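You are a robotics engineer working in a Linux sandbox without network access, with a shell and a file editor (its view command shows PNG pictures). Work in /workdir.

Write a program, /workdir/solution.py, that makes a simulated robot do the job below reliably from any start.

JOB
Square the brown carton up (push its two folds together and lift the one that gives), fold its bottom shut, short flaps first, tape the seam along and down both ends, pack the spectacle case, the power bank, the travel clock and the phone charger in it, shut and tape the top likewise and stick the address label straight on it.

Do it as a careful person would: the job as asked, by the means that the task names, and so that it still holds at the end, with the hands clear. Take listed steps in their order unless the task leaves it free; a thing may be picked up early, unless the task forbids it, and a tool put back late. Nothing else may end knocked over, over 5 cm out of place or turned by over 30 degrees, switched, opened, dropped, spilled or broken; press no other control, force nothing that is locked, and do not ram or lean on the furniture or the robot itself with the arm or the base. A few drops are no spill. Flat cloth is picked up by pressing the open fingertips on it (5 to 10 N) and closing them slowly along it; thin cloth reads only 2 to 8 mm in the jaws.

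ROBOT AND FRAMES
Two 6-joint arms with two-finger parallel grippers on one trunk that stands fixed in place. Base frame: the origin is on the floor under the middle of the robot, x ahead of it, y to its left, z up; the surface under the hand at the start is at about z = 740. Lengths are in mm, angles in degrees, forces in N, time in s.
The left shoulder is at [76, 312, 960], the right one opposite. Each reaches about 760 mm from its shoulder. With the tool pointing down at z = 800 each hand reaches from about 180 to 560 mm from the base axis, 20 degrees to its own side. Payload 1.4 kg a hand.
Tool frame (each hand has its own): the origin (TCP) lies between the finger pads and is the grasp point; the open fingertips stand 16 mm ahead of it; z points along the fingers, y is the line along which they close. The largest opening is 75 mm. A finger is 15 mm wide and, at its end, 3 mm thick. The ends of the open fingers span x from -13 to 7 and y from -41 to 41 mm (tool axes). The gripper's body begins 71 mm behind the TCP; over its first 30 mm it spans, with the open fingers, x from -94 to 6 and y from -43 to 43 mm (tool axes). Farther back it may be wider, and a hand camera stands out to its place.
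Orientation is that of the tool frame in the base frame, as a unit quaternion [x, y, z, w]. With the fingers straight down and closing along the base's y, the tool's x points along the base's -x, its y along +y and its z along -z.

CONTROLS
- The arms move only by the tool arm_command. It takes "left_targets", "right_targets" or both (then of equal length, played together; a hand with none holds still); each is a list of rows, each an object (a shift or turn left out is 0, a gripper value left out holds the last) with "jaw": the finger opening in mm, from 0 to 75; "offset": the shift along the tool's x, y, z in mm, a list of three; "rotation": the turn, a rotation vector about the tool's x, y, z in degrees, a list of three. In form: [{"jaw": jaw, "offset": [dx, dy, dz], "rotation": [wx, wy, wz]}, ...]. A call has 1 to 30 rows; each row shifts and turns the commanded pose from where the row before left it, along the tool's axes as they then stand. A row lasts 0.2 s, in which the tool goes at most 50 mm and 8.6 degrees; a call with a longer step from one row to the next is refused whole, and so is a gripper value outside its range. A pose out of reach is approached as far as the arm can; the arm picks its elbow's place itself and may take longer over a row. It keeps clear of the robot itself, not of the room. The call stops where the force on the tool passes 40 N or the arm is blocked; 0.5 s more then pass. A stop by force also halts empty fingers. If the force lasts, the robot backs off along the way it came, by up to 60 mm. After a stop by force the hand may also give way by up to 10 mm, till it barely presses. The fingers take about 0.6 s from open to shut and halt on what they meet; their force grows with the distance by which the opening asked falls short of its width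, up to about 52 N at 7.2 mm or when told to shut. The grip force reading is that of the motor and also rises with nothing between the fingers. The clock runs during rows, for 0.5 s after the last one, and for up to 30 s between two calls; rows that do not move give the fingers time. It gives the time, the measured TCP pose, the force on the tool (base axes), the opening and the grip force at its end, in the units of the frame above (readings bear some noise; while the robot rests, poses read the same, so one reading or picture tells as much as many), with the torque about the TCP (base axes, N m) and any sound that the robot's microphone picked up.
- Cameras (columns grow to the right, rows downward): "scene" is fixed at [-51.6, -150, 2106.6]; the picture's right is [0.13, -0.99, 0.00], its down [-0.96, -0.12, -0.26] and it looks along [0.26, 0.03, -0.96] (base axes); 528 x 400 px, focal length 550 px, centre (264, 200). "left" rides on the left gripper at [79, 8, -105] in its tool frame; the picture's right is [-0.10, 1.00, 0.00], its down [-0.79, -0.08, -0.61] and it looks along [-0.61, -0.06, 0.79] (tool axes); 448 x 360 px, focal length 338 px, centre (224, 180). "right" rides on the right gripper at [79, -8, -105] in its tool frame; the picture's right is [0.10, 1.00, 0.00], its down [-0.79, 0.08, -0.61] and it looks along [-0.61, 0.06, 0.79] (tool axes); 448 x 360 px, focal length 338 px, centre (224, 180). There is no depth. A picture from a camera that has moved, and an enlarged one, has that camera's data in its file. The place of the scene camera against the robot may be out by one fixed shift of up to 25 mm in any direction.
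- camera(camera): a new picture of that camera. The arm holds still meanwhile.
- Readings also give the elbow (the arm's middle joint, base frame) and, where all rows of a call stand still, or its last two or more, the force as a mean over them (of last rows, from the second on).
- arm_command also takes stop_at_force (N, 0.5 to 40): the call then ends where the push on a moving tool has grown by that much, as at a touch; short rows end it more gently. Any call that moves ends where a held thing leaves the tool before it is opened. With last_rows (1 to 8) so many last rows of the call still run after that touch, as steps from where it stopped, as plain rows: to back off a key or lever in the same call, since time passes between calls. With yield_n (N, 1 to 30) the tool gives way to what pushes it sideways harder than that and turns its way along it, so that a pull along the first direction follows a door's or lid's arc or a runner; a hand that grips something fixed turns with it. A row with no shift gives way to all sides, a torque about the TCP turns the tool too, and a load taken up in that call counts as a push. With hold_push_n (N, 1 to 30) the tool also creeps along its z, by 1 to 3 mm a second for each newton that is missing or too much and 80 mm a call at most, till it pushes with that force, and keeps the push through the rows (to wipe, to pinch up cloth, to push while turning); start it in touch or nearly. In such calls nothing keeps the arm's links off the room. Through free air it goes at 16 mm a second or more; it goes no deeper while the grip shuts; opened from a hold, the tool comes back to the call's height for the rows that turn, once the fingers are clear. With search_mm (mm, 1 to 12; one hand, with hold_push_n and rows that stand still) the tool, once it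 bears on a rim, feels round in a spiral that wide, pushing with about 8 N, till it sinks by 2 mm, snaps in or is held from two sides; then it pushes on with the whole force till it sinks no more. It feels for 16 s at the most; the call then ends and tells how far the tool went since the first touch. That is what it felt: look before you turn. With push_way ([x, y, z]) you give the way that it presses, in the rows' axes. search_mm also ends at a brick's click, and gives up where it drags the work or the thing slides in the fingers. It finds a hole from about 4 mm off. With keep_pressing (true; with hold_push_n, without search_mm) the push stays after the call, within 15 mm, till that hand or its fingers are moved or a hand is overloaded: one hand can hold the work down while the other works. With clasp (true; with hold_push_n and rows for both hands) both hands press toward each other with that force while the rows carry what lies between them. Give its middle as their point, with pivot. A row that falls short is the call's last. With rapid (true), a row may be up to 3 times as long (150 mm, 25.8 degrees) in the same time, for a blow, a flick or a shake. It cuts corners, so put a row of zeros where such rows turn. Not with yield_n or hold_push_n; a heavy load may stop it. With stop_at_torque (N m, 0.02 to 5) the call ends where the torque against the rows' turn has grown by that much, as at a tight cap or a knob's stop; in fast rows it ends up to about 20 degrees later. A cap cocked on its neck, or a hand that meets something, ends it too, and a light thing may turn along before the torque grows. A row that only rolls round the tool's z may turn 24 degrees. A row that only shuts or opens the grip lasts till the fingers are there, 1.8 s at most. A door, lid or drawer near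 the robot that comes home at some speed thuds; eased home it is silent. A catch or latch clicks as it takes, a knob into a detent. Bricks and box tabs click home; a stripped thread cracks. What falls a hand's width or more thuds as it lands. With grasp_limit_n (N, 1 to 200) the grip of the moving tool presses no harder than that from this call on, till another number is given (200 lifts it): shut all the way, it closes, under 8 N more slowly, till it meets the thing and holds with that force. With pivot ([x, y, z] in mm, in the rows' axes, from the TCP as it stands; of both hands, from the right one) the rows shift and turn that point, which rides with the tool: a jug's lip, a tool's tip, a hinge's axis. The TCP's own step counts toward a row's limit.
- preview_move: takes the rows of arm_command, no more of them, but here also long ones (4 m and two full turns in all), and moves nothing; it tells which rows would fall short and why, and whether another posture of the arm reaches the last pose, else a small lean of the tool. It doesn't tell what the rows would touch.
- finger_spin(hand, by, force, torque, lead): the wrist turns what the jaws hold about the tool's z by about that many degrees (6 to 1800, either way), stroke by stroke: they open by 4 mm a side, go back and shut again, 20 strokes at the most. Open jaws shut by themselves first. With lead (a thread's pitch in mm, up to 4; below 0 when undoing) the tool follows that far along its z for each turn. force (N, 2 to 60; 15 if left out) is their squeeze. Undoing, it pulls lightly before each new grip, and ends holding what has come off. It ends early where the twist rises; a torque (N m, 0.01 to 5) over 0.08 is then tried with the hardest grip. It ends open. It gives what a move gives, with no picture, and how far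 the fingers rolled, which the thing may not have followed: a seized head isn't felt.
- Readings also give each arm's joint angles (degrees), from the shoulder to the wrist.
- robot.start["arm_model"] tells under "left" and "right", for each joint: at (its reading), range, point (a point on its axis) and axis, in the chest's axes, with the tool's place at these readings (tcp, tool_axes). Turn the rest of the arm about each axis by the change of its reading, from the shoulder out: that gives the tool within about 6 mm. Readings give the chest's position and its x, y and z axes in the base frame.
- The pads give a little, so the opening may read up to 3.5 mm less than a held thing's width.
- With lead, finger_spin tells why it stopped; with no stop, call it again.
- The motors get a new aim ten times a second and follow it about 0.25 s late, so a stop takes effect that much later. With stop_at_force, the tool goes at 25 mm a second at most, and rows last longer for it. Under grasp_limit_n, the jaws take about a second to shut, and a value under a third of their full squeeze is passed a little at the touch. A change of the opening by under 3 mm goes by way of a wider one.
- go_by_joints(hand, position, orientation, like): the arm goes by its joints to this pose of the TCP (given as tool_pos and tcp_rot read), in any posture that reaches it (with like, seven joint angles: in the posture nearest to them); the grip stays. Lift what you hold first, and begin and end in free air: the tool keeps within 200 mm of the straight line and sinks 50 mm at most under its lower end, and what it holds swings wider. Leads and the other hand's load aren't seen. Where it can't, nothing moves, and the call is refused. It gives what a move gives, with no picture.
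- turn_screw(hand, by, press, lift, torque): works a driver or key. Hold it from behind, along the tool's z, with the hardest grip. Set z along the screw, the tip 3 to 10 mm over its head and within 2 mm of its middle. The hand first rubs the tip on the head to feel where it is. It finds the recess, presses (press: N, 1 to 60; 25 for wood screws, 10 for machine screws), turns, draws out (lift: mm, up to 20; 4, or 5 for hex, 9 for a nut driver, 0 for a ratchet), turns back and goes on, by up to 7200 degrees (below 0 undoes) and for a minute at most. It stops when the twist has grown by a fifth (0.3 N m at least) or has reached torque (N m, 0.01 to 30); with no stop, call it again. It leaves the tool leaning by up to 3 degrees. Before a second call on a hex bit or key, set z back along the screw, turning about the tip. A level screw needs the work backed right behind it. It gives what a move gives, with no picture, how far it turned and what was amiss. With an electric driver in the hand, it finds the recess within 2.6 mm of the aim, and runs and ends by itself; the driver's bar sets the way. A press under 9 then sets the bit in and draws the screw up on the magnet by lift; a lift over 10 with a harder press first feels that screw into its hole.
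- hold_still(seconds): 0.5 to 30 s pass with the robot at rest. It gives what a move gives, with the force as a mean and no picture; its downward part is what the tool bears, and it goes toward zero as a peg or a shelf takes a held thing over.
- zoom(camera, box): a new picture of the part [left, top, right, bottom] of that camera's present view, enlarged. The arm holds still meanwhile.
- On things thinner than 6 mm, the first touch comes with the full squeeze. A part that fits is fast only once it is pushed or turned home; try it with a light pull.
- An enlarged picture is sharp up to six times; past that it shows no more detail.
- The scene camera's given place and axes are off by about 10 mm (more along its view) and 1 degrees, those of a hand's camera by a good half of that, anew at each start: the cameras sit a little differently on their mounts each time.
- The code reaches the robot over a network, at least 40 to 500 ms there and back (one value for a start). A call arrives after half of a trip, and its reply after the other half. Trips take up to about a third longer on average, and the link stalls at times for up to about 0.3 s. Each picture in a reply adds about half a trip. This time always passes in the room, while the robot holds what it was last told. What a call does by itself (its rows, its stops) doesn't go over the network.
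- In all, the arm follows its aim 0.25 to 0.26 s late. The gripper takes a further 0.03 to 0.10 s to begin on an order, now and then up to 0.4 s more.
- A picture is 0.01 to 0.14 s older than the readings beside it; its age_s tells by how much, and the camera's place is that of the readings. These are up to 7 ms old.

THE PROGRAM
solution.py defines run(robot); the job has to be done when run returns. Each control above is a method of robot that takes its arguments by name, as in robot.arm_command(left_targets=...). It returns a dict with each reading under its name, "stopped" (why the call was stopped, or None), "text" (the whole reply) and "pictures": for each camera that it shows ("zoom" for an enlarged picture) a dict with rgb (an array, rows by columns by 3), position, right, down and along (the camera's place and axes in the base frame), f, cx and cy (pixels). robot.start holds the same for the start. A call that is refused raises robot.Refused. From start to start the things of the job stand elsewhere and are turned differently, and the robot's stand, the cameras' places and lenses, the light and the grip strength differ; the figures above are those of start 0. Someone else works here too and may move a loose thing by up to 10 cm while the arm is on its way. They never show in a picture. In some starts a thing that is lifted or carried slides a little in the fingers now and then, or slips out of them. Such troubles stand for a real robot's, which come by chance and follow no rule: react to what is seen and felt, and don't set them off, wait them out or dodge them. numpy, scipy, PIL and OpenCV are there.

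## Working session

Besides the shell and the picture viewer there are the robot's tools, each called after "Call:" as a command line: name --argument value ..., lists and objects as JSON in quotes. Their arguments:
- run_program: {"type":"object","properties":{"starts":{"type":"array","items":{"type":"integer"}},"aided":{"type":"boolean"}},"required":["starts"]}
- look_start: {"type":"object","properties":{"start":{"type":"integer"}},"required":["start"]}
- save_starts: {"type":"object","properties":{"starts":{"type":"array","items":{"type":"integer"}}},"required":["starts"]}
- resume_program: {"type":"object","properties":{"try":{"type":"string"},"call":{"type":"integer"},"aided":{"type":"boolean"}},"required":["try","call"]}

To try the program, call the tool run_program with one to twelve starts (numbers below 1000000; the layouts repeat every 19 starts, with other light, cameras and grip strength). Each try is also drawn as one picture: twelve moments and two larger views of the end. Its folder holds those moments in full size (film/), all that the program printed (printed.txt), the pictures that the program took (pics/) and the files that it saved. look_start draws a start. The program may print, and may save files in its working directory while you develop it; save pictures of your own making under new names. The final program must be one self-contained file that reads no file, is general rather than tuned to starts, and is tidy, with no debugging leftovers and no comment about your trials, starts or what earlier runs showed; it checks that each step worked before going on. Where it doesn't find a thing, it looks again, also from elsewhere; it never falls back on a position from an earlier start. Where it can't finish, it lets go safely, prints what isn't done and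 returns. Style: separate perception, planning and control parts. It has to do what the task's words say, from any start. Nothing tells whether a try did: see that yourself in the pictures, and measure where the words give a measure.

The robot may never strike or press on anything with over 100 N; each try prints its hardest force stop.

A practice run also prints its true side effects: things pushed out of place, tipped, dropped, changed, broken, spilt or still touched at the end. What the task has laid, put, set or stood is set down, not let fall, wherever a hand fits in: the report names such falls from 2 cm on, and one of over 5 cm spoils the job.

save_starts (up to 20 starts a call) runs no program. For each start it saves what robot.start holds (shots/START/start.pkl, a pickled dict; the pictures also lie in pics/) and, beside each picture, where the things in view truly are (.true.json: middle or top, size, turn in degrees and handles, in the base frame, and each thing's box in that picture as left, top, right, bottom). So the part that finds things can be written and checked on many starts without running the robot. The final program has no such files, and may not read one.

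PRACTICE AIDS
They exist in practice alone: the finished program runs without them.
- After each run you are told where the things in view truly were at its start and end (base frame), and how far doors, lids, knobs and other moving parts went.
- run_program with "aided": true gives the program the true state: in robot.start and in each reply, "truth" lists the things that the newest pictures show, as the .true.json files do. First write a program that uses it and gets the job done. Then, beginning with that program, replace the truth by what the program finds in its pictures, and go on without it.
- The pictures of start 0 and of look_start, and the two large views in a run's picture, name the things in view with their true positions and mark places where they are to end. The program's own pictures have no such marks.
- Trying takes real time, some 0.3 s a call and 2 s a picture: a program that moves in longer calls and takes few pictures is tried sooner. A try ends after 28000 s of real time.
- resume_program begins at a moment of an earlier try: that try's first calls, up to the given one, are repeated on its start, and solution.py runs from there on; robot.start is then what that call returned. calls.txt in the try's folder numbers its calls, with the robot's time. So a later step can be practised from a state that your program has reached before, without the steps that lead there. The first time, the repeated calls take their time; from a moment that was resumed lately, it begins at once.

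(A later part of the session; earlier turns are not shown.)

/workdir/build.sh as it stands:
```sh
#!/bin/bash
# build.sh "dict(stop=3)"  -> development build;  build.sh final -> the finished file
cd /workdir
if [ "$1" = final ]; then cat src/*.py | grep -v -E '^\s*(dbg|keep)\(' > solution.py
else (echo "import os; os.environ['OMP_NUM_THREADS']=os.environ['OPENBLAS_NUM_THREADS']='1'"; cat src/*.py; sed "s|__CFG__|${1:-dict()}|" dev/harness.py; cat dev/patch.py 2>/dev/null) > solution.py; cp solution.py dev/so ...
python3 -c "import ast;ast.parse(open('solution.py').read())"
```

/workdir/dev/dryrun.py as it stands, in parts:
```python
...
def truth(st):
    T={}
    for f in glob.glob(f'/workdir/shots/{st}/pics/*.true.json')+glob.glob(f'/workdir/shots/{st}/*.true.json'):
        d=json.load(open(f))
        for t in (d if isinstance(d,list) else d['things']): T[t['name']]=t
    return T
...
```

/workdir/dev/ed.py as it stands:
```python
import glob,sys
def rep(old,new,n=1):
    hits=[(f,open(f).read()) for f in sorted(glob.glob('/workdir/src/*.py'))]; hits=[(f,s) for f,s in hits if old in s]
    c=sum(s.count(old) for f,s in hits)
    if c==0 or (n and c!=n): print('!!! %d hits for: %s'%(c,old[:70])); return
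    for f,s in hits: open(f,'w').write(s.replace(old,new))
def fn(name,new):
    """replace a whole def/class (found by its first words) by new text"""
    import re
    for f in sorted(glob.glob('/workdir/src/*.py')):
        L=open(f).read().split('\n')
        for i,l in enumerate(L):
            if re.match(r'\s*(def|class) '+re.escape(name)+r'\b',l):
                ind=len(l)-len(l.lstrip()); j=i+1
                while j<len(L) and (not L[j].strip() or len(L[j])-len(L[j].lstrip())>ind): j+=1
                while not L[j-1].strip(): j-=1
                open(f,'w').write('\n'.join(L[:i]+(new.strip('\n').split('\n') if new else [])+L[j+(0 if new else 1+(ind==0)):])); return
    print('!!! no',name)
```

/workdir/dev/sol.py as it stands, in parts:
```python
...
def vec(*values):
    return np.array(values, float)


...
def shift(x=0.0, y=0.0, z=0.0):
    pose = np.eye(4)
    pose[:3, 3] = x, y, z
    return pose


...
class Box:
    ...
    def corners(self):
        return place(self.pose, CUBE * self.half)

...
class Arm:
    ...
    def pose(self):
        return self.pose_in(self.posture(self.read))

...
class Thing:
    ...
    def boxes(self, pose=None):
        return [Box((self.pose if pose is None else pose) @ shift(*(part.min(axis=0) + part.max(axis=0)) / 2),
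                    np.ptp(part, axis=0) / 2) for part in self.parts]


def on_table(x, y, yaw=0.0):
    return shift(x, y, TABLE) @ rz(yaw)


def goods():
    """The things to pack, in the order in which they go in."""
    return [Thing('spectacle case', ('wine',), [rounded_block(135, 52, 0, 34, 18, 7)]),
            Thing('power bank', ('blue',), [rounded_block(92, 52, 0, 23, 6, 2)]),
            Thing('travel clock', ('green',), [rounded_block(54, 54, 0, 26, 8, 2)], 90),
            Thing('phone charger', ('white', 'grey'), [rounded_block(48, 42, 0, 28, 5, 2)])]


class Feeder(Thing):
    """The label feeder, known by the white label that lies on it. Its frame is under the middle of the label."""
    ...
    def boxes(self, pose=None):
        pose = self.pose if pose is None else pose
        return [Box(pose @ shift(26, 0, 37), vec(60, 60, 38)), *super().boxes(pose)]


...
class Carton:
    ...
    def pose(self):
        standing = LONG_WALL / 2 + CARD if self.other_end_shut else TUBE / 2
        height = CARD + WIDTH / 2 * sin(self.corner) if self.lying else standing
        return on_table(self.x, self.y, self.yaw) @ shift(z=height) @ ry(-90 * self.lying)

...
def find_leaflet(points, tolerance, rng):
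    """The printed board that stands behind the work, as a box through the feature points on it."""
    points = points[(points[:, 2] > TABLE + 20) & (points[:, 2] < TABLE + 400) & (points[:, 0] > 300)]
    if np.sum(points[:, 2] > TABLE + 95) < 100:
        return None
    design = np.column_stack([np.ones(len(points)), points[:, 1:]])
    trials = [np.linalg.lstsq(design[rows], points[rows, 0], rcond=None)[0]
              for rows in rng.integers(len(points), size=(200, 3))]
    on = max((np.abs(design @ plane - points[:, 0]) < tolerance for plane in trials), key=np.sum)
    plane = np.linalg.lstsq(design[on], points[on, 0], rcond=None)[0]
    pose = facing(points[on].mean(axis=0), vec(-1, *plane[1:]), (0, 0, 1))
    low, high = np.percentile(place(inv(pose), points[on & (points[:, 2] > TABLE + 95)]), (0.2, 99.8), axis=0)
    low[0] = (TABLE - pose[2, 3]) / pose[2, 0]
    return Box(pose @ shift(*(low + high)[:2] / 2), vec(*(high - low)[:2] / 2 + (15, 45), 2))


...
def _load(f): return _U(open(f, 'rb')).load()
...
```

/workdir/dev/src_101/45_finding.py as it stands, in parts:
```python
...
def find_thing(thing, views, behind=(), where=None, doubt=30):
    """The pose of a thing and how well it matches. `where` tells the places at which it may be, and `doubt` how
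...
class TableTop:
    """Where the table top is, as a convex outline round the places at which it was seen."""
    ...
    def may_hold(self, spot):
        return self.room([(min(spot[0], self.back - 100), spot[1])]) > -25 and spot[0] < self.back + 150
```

View /workdir/v/a.png

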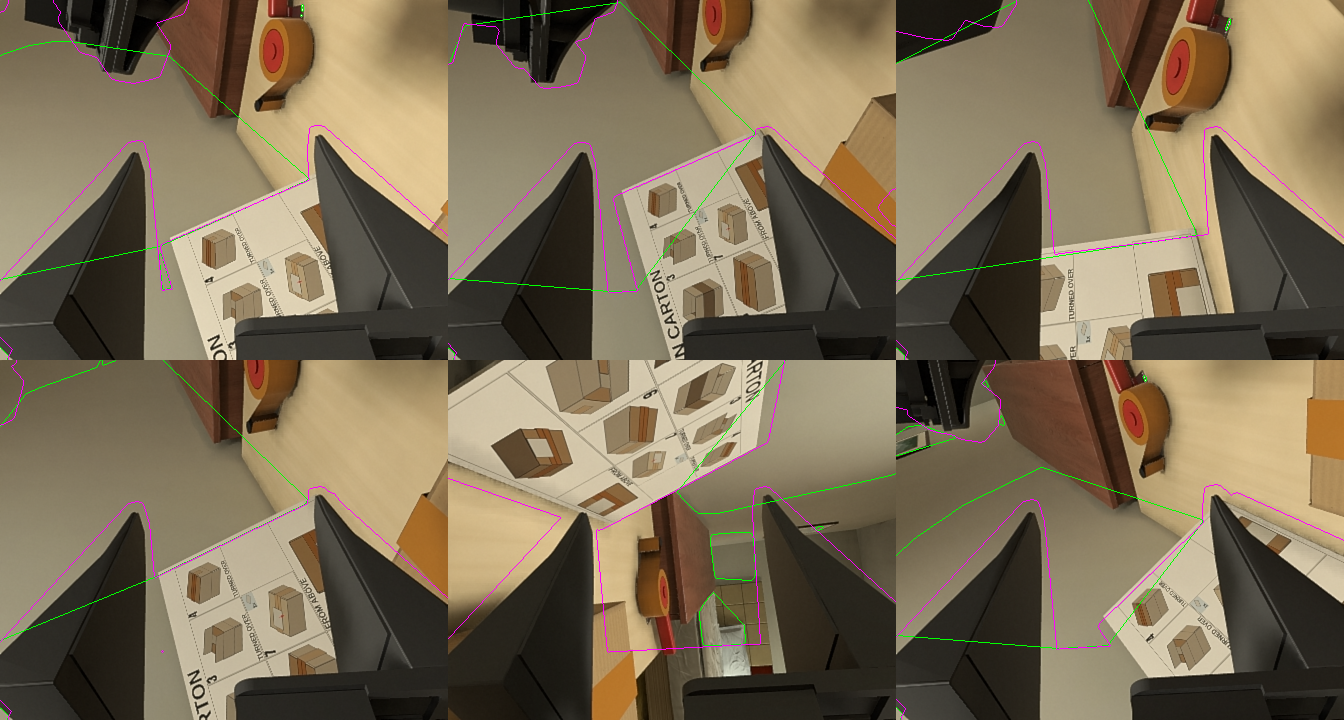

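```bash
cd /workdir && dev/g 105 3 'spot (addr|phone)' 170 | head -2; sed -n '/^def match_quality/,/^def find_thing/p' src/45_finding.py; grep -n "class Setback" -B1 -A3 src/*.py; python3 - <<'EOF'
import sys; sys.path.insert(0,'dev')
from ed import *
rep('''    return Box(pose @ shift(*(low + high)[:2] / 2), vec(*(high - low)[:2] / 2 + (15, 45), 2))
''','''    to_right = -np.sign(pose[1, 1])
    left_end = min(to_right * low[1], to_right * high[1]) - 45      # the right end is too far out for both cameras
    return Box(pose @ shift((low[0] + high[0]) / 2, to_right * (left_end + 240)), vec((high[0] - low[0]) / 2 + 15, 240, 2))
''')
EOF
./build.sh "dict()"
cat > /tmp/w.py <<'EOF'
import glob
runs=sys.argv[1:]
for run in runs:
    f=sorted(glob.glob(f'runs/{run}/k_*_survey.pkl'))
    if not f: continue
    try: (views,leaf),truth=sol._load(f[0])
    except Exception as e: print(run,e); continue
    s=-np.sign(leaf.pose[1,1]); leaf=Box(leaf.pose@shift(0,s*(240-leaf.half[1])),vec(leaf.half[0],240,2))
    table=TableTop(views,leaf.pose[0,3]+20)
    things=goods()[:3]+[Feeder(),goods()[3]]; o=[]
    for th in things[:3]:
        t=truth.get(th.name)
        if t: th.pose=on_table(*t['centre'][:2],t['yaw']+90)
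    for th in things[3:]:
        behind=[leaf.corners()]+[b.corners() for x in things if x is not th and x.pose is not None for b in x.boxes()]
        t=truth[th.name]; c=np.array(t['centre'][:2])
        p1,q1=find_thing(th,views,behind,lambda s:table.may_hold(s) and norm(s-c)<50)
        p2,q2=find_thing(th,views,behind,lambda s:table.may_hold(s) and norm(s-c)>70)
        o.append(f"{th.name[-7:]} true {q1:.2f} false {q2:.2f} {'' if p2 is None else p2[:2,3].round()}")
        th.pose=on_table(*c,t['yaw']+90)
    print(run,*o,flush=True)
EOF
(dev/py 105_start{2,3,8,10} 104_start{8,10} < /tmp/w.py > /tmp/w1.txt 2>&1 & dev/py 105_start{15,16,17,18} 104_start13 < /tmp/w.py > /tmp/w2.txt 2>&1; wait); cat /tmp/w1.txt /tmp/w2.txt
```

```text
# 74 spot address label 0.7 717,-754/48 err 34.2,-795.2/53.3
# 74 spot phone charger 0.8 546,-2/38 err -10.5,-3.1/4.7
def match_quality(silhouettes, solids):
    """1 where the solids just cover coloured patches with sharp edges, 0 or less where they have nothing to do with them."""
    coloured, inside, spilt, band = np.sum([silhouette.tally(solids) for silhouette in silhouettes], axis=0)
    sharp = np.concatenate([one.sharp[np.abs(one.offsets(solids)[0]) < 6] for one in silhouettes])
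    return (coloured / (inside + 100) - spilt / (band + 20)) * min(sharp.sum() / (0.6 * len(sharp) + 5), 1)


def fit_outline(silhouettes, solids_for, start, spread, scales=(8, 5, 3, 2, 1.5, 1.5)):
    """The values, near a start, for which the outline of the solids lies on the silhouettes' edges."""
    def residuals(values):
        solids = solids_for(values)
        offsets, alike = map(np.concatenate, zip(*[silhouette.offsets(solids) for silhouette in silhouettes]))
        return offsets, 0.1 * alike
    return robust_fit(residuals, vec(*start), vec(*spread), scales)


def setting_quality(silhouettes, solids, colours):
    """1 where a good part of what lies round the solids has certain colours."""
    _, _, coloured, band = np.sum([one.tally(solids, one.view.coloured(colours)) for one in silhouettes], axis=0)
    return min(coloured / (0.2 * band + 1), 1)


def find_thing(thing, views, behind=(), where=None, doubt=30):
src/10_geometry.py-19-
src/10_geometry.py:20:class Setback(Exception):
src/10_geometry.py-21-    """A step did not work out."""
src/10_geometry.py-22-
src/10_geometry.py-23-
105_start2 s label true 0.75 false 0.41 [635.  61.] charger true 0.84 false 0.34 [ 356. -551.]
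105_start3 s label true 0.65 false 0.74 [ 717. -754.] charger true 0.84 false 0.44 [ 806. -611.]
105_start8 s label true 0.74 false 0.31 [627. 107.] charger true 0.92 false 0.47 [ 188. -486.]
105_start10 s label true 0.66 false 0.04 [197.  54.] charger true 0.95 false 0.22 [ 173. -478.]
105_start15 s label true 0.65 false 0.06 [405. 130.] charger true 0.86 false 0.20 [ 360. -643.]
105_start16 s label true 0.76 false 0.21 [641.  47.] charger true 0.86 false 0.40 [187.  30.]
105_start17 s label true 0.80 false 0.01 [602. 340.] charger true 0.80 false 0.22 [ 281. -227.]
105_start18 s label true 0.69 false 0.00  charger true 0.95 false 0.57 [661.  59.]
```

```bash
cd /workdir && wc -l src/*.py && cat src/65_handling.py
```

```text
   167 src/10_geometry.py
   221 src/20_robot.py
   164 src/30_things.py
   176 src/40_views.py
   250 src/45_finding.py
   185 src/50_planning.py
   373 src/55_movements.py
   197 src/60_control.py
   276 src/65_handling.py
   589 src/70_job.py
  2598 total
class Worker:
    """Joins perception, planning and the driver into the acts that the steps of the job are made of."""

    HOVER = 70.0
    BETWEEN_HANDS = list(product(range(240, 480, 30), range(10, 170, 30)))      # spots that both hands can reach

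    def __init__(self, robot):
        self.rng = np.random.default_rng(0)
        self.driver = Driver(robot)
        self.hands = self.left, self.right = self.driver.hands
        self.planner = Planner(self.hands, self.rng)
        self.table = self.carton = self.leaflet = None
        self.items, self.gun, self.feeder = goods(), Gun(), Feeder()
        self.carton_views = []      # the pictures in which the carton was last found
        self.possible = []          # other states that the carton may be in if the present step fails
        self.lost = []              # things that have to be looked for
        self.failures = 0           # how often the present step has failed

    def note(self, thing):
        """Tells the planner where a thing or the carton now is."""
        if isinstance(thing, Carton):
            self.carton = thing
        self.planner.obstacles[thing.name] = thing.boxes()

    def both(self, aims_for):
        return {hand: aims_for(hand.side) for hand in self.hands}

    def travel(self, goals, jaw=None, ignore=(), speed=FAST, rest=0):
        """Takes one hand or both through free air to postures or aims."""
        goals = {hand: hand.solve(goal.pose) if isinstance(goal, Aim) else goal for hand, goal in goals.items()}
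        widest = max([hand.width for hand in goals] + [jaw or 0])
        for hand in goals:
            if not hand.in_step and self.planner.gap(hand, hand.joints) > 15:
                self.driver.get_in_step(hand)
            if jaw is not None and jaw < widest - 5 and self.planner.room_gap(hand, goals[hand], widest) < 15:
                self.driver.play({one: [replace(one.aim, jaw=jaw)] for one in goals}, rest=1)
                widest = jaw
        if len(goals) == 2 and self.planner.free_together(goals, widest):
            self.driver.swing({hand: [goal] for hand, goal in goals.items()}, jaw, speed, rest)
            return
        for hand in sorted(goals, key=lambda hand: -self.planner.arm_gap(hand, goals[hand])):
            self.driver.swing({hand: self.planner.route(hand, goals[hand], widest, ignore)}, jaw, speed, rest)

    def stand_aside(self, *hands):
        self.travel({hand: aside(hand.side) for hand in hands})

    def look(self, sights):
        """Takes a picture with each hand named, given (points to see, eye point) for it."""
        border = np.clip(np.mean([eye[1] for _, eye in sights.values()]), -215, 215) if len(sights) == 2 else None
        self.travel({hand: self.planner.look_posture(hand, targets, vec(*eye), border)
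                     for hand, (targets, eye) in sights.items()}, OPEN)
        return self.driver.views(sights)

    def sweep_table(self, scatter=0.0):
        views = []
        for x, *ys in ((290, 280, -150), (580, 230, -100), (580, 0, -330), (480, 120, -560), (290, 0, -550), (240, 130, -350)):
            views += self.look({hand: (vec(x, y, TABLE), vec(140 + 0.35 * x, 0.7 * y + 90 * hand.side, 1140)
                                       + scatter * self.rng.normal(size=3)) for hand, y in zip(self.hands, ys)})
        return views

    def spot(self, thing, views, near=None, doubt=30):
        """Looks for a thing in some views and notes it if it is there."""
        others = [other for other in (self.feeder, *self.items) if other is not thing and other.pose is not None]
        behind = [self.leaflet.corners()] * ('red' not in thing.colours)
        if 'white' in thing.colours:
            behind += [box.corners() for other in others for box in other.boxes()]
        pose, quality = find_thing(thing, views, behind, lambda spot: self.table.may_hold(spot) and (
            near is None or norm(spot - thing.solids()[0].mean(axis=0)[:2]) < near), doubt)
        dbg('spot', thing.name, round(quality, 2), vs_truth(thing, pose))
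        keep('spot', (thing, views[:2], behind, pose))
        if quality < 0.45:
            return False
        thing.pose = pose
        self.note(thing)
        return True

    def seek(self, things):
        """Looks over the whole table for things, again from elsewhere for those that it misses."""
        for scatter in (0, 40, 70):
            views = self.sweep_table(scatter)
            things = [thing for thing in things if not self.spot(thing, views)]
            if not things:
                return
        raise Setback('not found: ' + ', '.join(thing.name for thing in things))

    def inspect(self, hand, thing):
        """Has a close look at a thing, and looks round for it if it is no longer there."""
        middle = np.vstack(thing.solids()).mean(axis=0)
        towards = unit(vec(60, 300 * hand.side, middle[2]) - middle)
        for height, scatter in ((290, 0), (400, 0), (380, 70), (380, 70)):
            targets = np.vstack(thing.solids())[::5] + scatter * self.rng.normal(size=3) * (1, 1, 0)
            if self.spot(thing, self.look({hand: (targets, middle + 80 * towards + height * UP)}), near=200):
                return
        self.seek([thing])

    def see_carton(self, expected, loose=(), hands=None, others=()):
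        """Finds the carton about as it is expected, or in one of some other states. Looks from further places
        if it matches badly."""
        self.note(expected)
        self.planner.obstacles['carton'] += [box for other in others for box in other.boxes()]
        frame, self.carton_views = on_table(expected.x, expected.y, expected.yaw), []
        corners = np.vstack([box.corners() for box in self.planner.obstacles['carton']])
        for scatter in (0, 50, 70):
            sights = {hand: (corners[hand.side * (corners[:, 1] - expected.y) > -150],
                             place(frame, (-150, 260 * hand.side, 380 + 0.45 * np.ptp(corners[:, 2])))
                             + scatter * self.rng.normal(size=3))
                      for hand in hands or self.hands if not hand.load}
            self.carton_views += self.look(sights)
            found, quality = max((find_carton(state, self.carton_views, loose, 60 + scatter) for state in (expected, *others)),
                                 key=lambda match: match[1])
            dbg('carton', '%.2f' % quality, carton_vs_truth(found))
            keep('carton', (expected, self.carton_views, loose, found))
            if quality > 0.55:
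                self.note(found)
                self.possible = []
                return
        raise Setback('the carton is not as it should be')

    def displaced(self, hand, thing, grip, doubt=30):
        """How far, and by what angle, a look from where the hand is finds a grip on a thing to have moved."""
        before = thing.pose
        if not self.spot(thing, self.driver.views([hand], swung=doubt > 1), 130, doubt):
            return vec(np.inf, np.inf)
        turned = heading(inv(before) @ thing.pose)
        thing.pose = thing.pose @ rz(wrap(turned, thing.symmetry) - turned)
        return vec(*apart(before @ grip, thing.pose @ grip))

    def hover(self, hand, thing, grip, sure):
        """Brings the open hand over its grip on a thing; tells whether the thing is still there."""
        self.travel({hand: Aim(thing.pose @ grip).moved(self.HOVER * UP)}, OPEN)
        return sure or (self.displaced(hand, thing, grip) < (15, 12)).all()

    def grasp(self, hand, thing, grip, sure):
        """From over the grip, goes down and shuts the fingers on a thing; tells whether they have it as planned."""
        aim = Aim(thing.pose @ grip, thing.jaw, at=(0, 0, 0))
        self.driver.move({hand: aim.moved(38 * UP)}, BRISK)
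        self.driver.settle(hand, tolerance=2)
        self.driver.move({hand: aim})
        if hand.error()[2] < 9:
            self.driver.settle(hand, tolerance=2)
            dbg('grasp', hand.error())
            if ((sure or (self.displaced(hand, thing, grip, doubt=1) < (14, 20)).all())
                    and abs(self.driver.grip(hand, 0) + 1.5 - thing.width) < 4.5):
                return True
        self.let_go(hand, thing.jaw)
        return False

    def let_go(self, hand, jaw):
        hand.load = Load()
        self.driver.move({hand: hand.here()})
        self.driver.grip(hand, jaw)
        self.driver.move({hand: hand.aim.moved(self.HOVER * UP)}, BRISK)

    def lift(self, hand, thing, grip):
        self.planner.obstacles.pop(thing.name, None)
        hand.load = thing.load(grip)
        self.driver.move({hand: hand.aim.moved(self.HOVER * UP)}, BRISK)

    def set_down(self, hand, thing, grip, pose):
        """Carries a held thing to a pose on the table and lets go of it there."""
        aim = Aim(pose @ grip, at=(0, 0, 0))
        self.travel({hand: aim.moved(self.HOVER * UP)}, speed=1.5 * BRISK)
        self.driver.move({hand: aim.moved(18 * UP)}, BRISK)
        if norm(hand.error()) > 16:     # it has turned in the fingers and touches early; a lighter grip lets it turn back
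            self.driver.grip(hand, thing.width - 2)
        self.driver.move({hand: aim.moved(-6 * UP)}, 1.5 * CREEP)
        dbg('set down', hand.error(), hand.width)
        self.let_go(hand, thing.jaw)
        thing.pose = pose
        self.note(thing)

    def crowding(self, thing, pose, zones=(), room=35):
        """A cost for laying a thing at a pose: over the table's edge, in a zone to keep free or close to others."""
        corners = np.vstack([box.corners()[::2] for box in thing.boxes(pose)])
        points = (corners[:, None] + corners).reshape(-1, 3) / 2 + 10 * UP
        others = [box for other in (self.feeder, self.gun, self.carton, *self.items) if other is not thing
                  for box in self.planner.obstacles.get(other.name, ())] + [self.leaflet]
        return (shortfall(self.table.room(corners), 8) + shortfall(min(box.distance(points).min() for box in others), room)
                + sum(shortfall(zone.distance(points).min(), 12) for zone in zones))

    def best_side(self, hand, item, pose, grip):
        """Of the grips that are alike by an item's symmetry, the easiest with the item at a pose, and its cost."""
        grips = [rz(angle) @ grip for angle in range(0, 360, item.symmetry)]
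        costs = [self.planner.strain({hand: [Aim(pose @ one, item.jaw).moved(up * UP) for up in (0, self.HOVER)]},
                                     (item.name,), ('table',), alone=True)
                 if abs(hand.solve(pose @ one)[5]) < 140 else np.inf for one in grips]
        return grips[np.argmin(costs)], min(costs)

    def plan_shift(self, hand, item, starts, penalty):
        """The grip and the pose for moving an item to about one of some places (x, y, yaw)."""
        plans = []
        for quarters, (x, y, yaw) in product(range(0, 4, item.symmetry // 90), starts):
            def paths(x, y, yaw, tilt, roll):
                grip = item_grip(item, quarters, tilt, roll)
                return {hand: [Aim(pose @ grip, item.jaw).moved(up * UP) for up in (0, self.HOVER)
                               for pose in (item.pose, on_table(x, y, yaw - 90 * quarters))]}

            if abs(hand.solve(item.pose @ item_grip(item, quarters))[5]) < 120 - 30 * (item.symmetry == 90):
                settings = dict(x=(x, 30), y=(y, 30), yaw=(yaw, 40), tilt=(0, 18), roll=(0, 6))
                chosen, cost = self.planner.best(
                    paths, settings, lambda x, y, yaw, **_: penalty(on_table(x, y, yaw)),
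                    ignore=(item.name,), touching=('table',), alone=True)
                plans.append((item_grip(item, quarters, chosen['tilt'], chosen['roll']),
                              on_table(chosen['x'], chosen['y'], chosen['yaw'] - 90 * quarters), cost))
        dbg('shift plan', item.name, np.array([plan[2] for plan in plans]))
        grip, pose, cost = min(plans, key=lambda plan: plan[2])
        if cost > 120 * (1 + self.failures):
            raise Setback(f'the {item.name} is out of the {hand.name} arm\'s reach')
        return grip, pose

    def carry(self, hand, item, spots, penalty):
        """Takes an item to near that one of some spots at which a penalty is least."""
        self.stand_aside(self.planner.other(hand))
        starts = sorted([(*spot, yaw) for spot in spots for yaw in (0, -45, -90, 45)],
                        key=lambda start: penalty(on_table(*start)))[:2]
        self.set_down(hand, item, *self.pick_up(hand, item, lambda: self.plan_shift(hand, item, starts, penalty)))

    def move_item(self, item, spots, penalty):
        """The left hand moves an item. The right one brings it first if it lies too far over on its side."""
        from_left, from_right = (norm(item.pose[:2, 3] - (60, 300 * hand.side)) for hand in self.hands)
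        if from_left > max(from_right, 595):
            self.carry(self.right, item, self.BETWEEN_HANDS,
                       lambda pose: self.crowding(item, pose, room=25) + (norm(pose[:2, 3] - (340, 70)) / 60) ** 2)
        self.carry(self.left, item, spots, penalty)

    def pick_up(self, hand, thing, plan):
        """Lifts a thing by the grip that `plan` gives first; plans anew if the thing is found to have moved."""
        sure = False    # that the thing has not moved, and only looked so from close by, in the hand's shadow
        for _ in range(4):
            grip, *further = plan()
            before = thing.pose
            if self.hover(hand, thing, grip, sure) and self.grasp(hand, thing, grip, sure):
                self.lift(hand, thing, grip)
                return (grip, *further)
            self.inspect(hand, thing)
            sure = not sure and apart(before, thing.pose)[0] < 9
        raise Setback(f'the {thing.name} could not be gripped')

    def withdraw(self):
        """Takes the force off both hands and draws them away from what they are close to."""
        self.driver.move({hand: hand.here() for hand in self.hands}, BRISK)
        for hand in 3 * self.hands:
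            if self.planner.gap(hand, hand.joints) < 18:
                self.driver.move({hand: hand.here().moved(self.planner.way_out(hand))})

    def recover(self):
        """Frees the hands, lays back what they hold and finds out anew how things stand."""
        for hand in self.hands:
            if hand.load.thing and self.driver.grip(hand, 0) < 8:
                thing, held = hand.load.thing, hand.pose @ inv(hand.load.grip)
                hand.load, thing.pose = Load(), on_table(*held[:2, 3], heading(held))
                self.lost.append(thing)
        self.withdraw()
        for hand in self.hands:
            if hand.load.thing:
                self.stand_aside(self.planner.other(hand))
                self.set_down(hand, hand.load.thing, hand.load.grip, hand.load.thing.pose)
        if self.carton:
            self.see_carton(self.carton, loose=(8,), others=self.possible)
        while self.lost:
            self.inspect(self.hands[bool(self.lost[0].pose[1, 3] < 0)], self.lost[0])
            self.lost.pop(0)

    def attempt(self, step, tries=4):
        """Does a step. After a setback it puts things in order and tries again."""
        for self.failures in range(tries):
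            try:
                if self.failures:
                    self.recover()
                return step()
            except (Setback, self.driver.robot.Refused) as setback:
                dbg('SETBACK', setback, '|', *[f'{f.name}:{f.lineno}' for f in traceback.extract_tb(setback.__traceback__)[1:5]], echo=True)
                reason = str(setback)
        raise Setback(reason)
```

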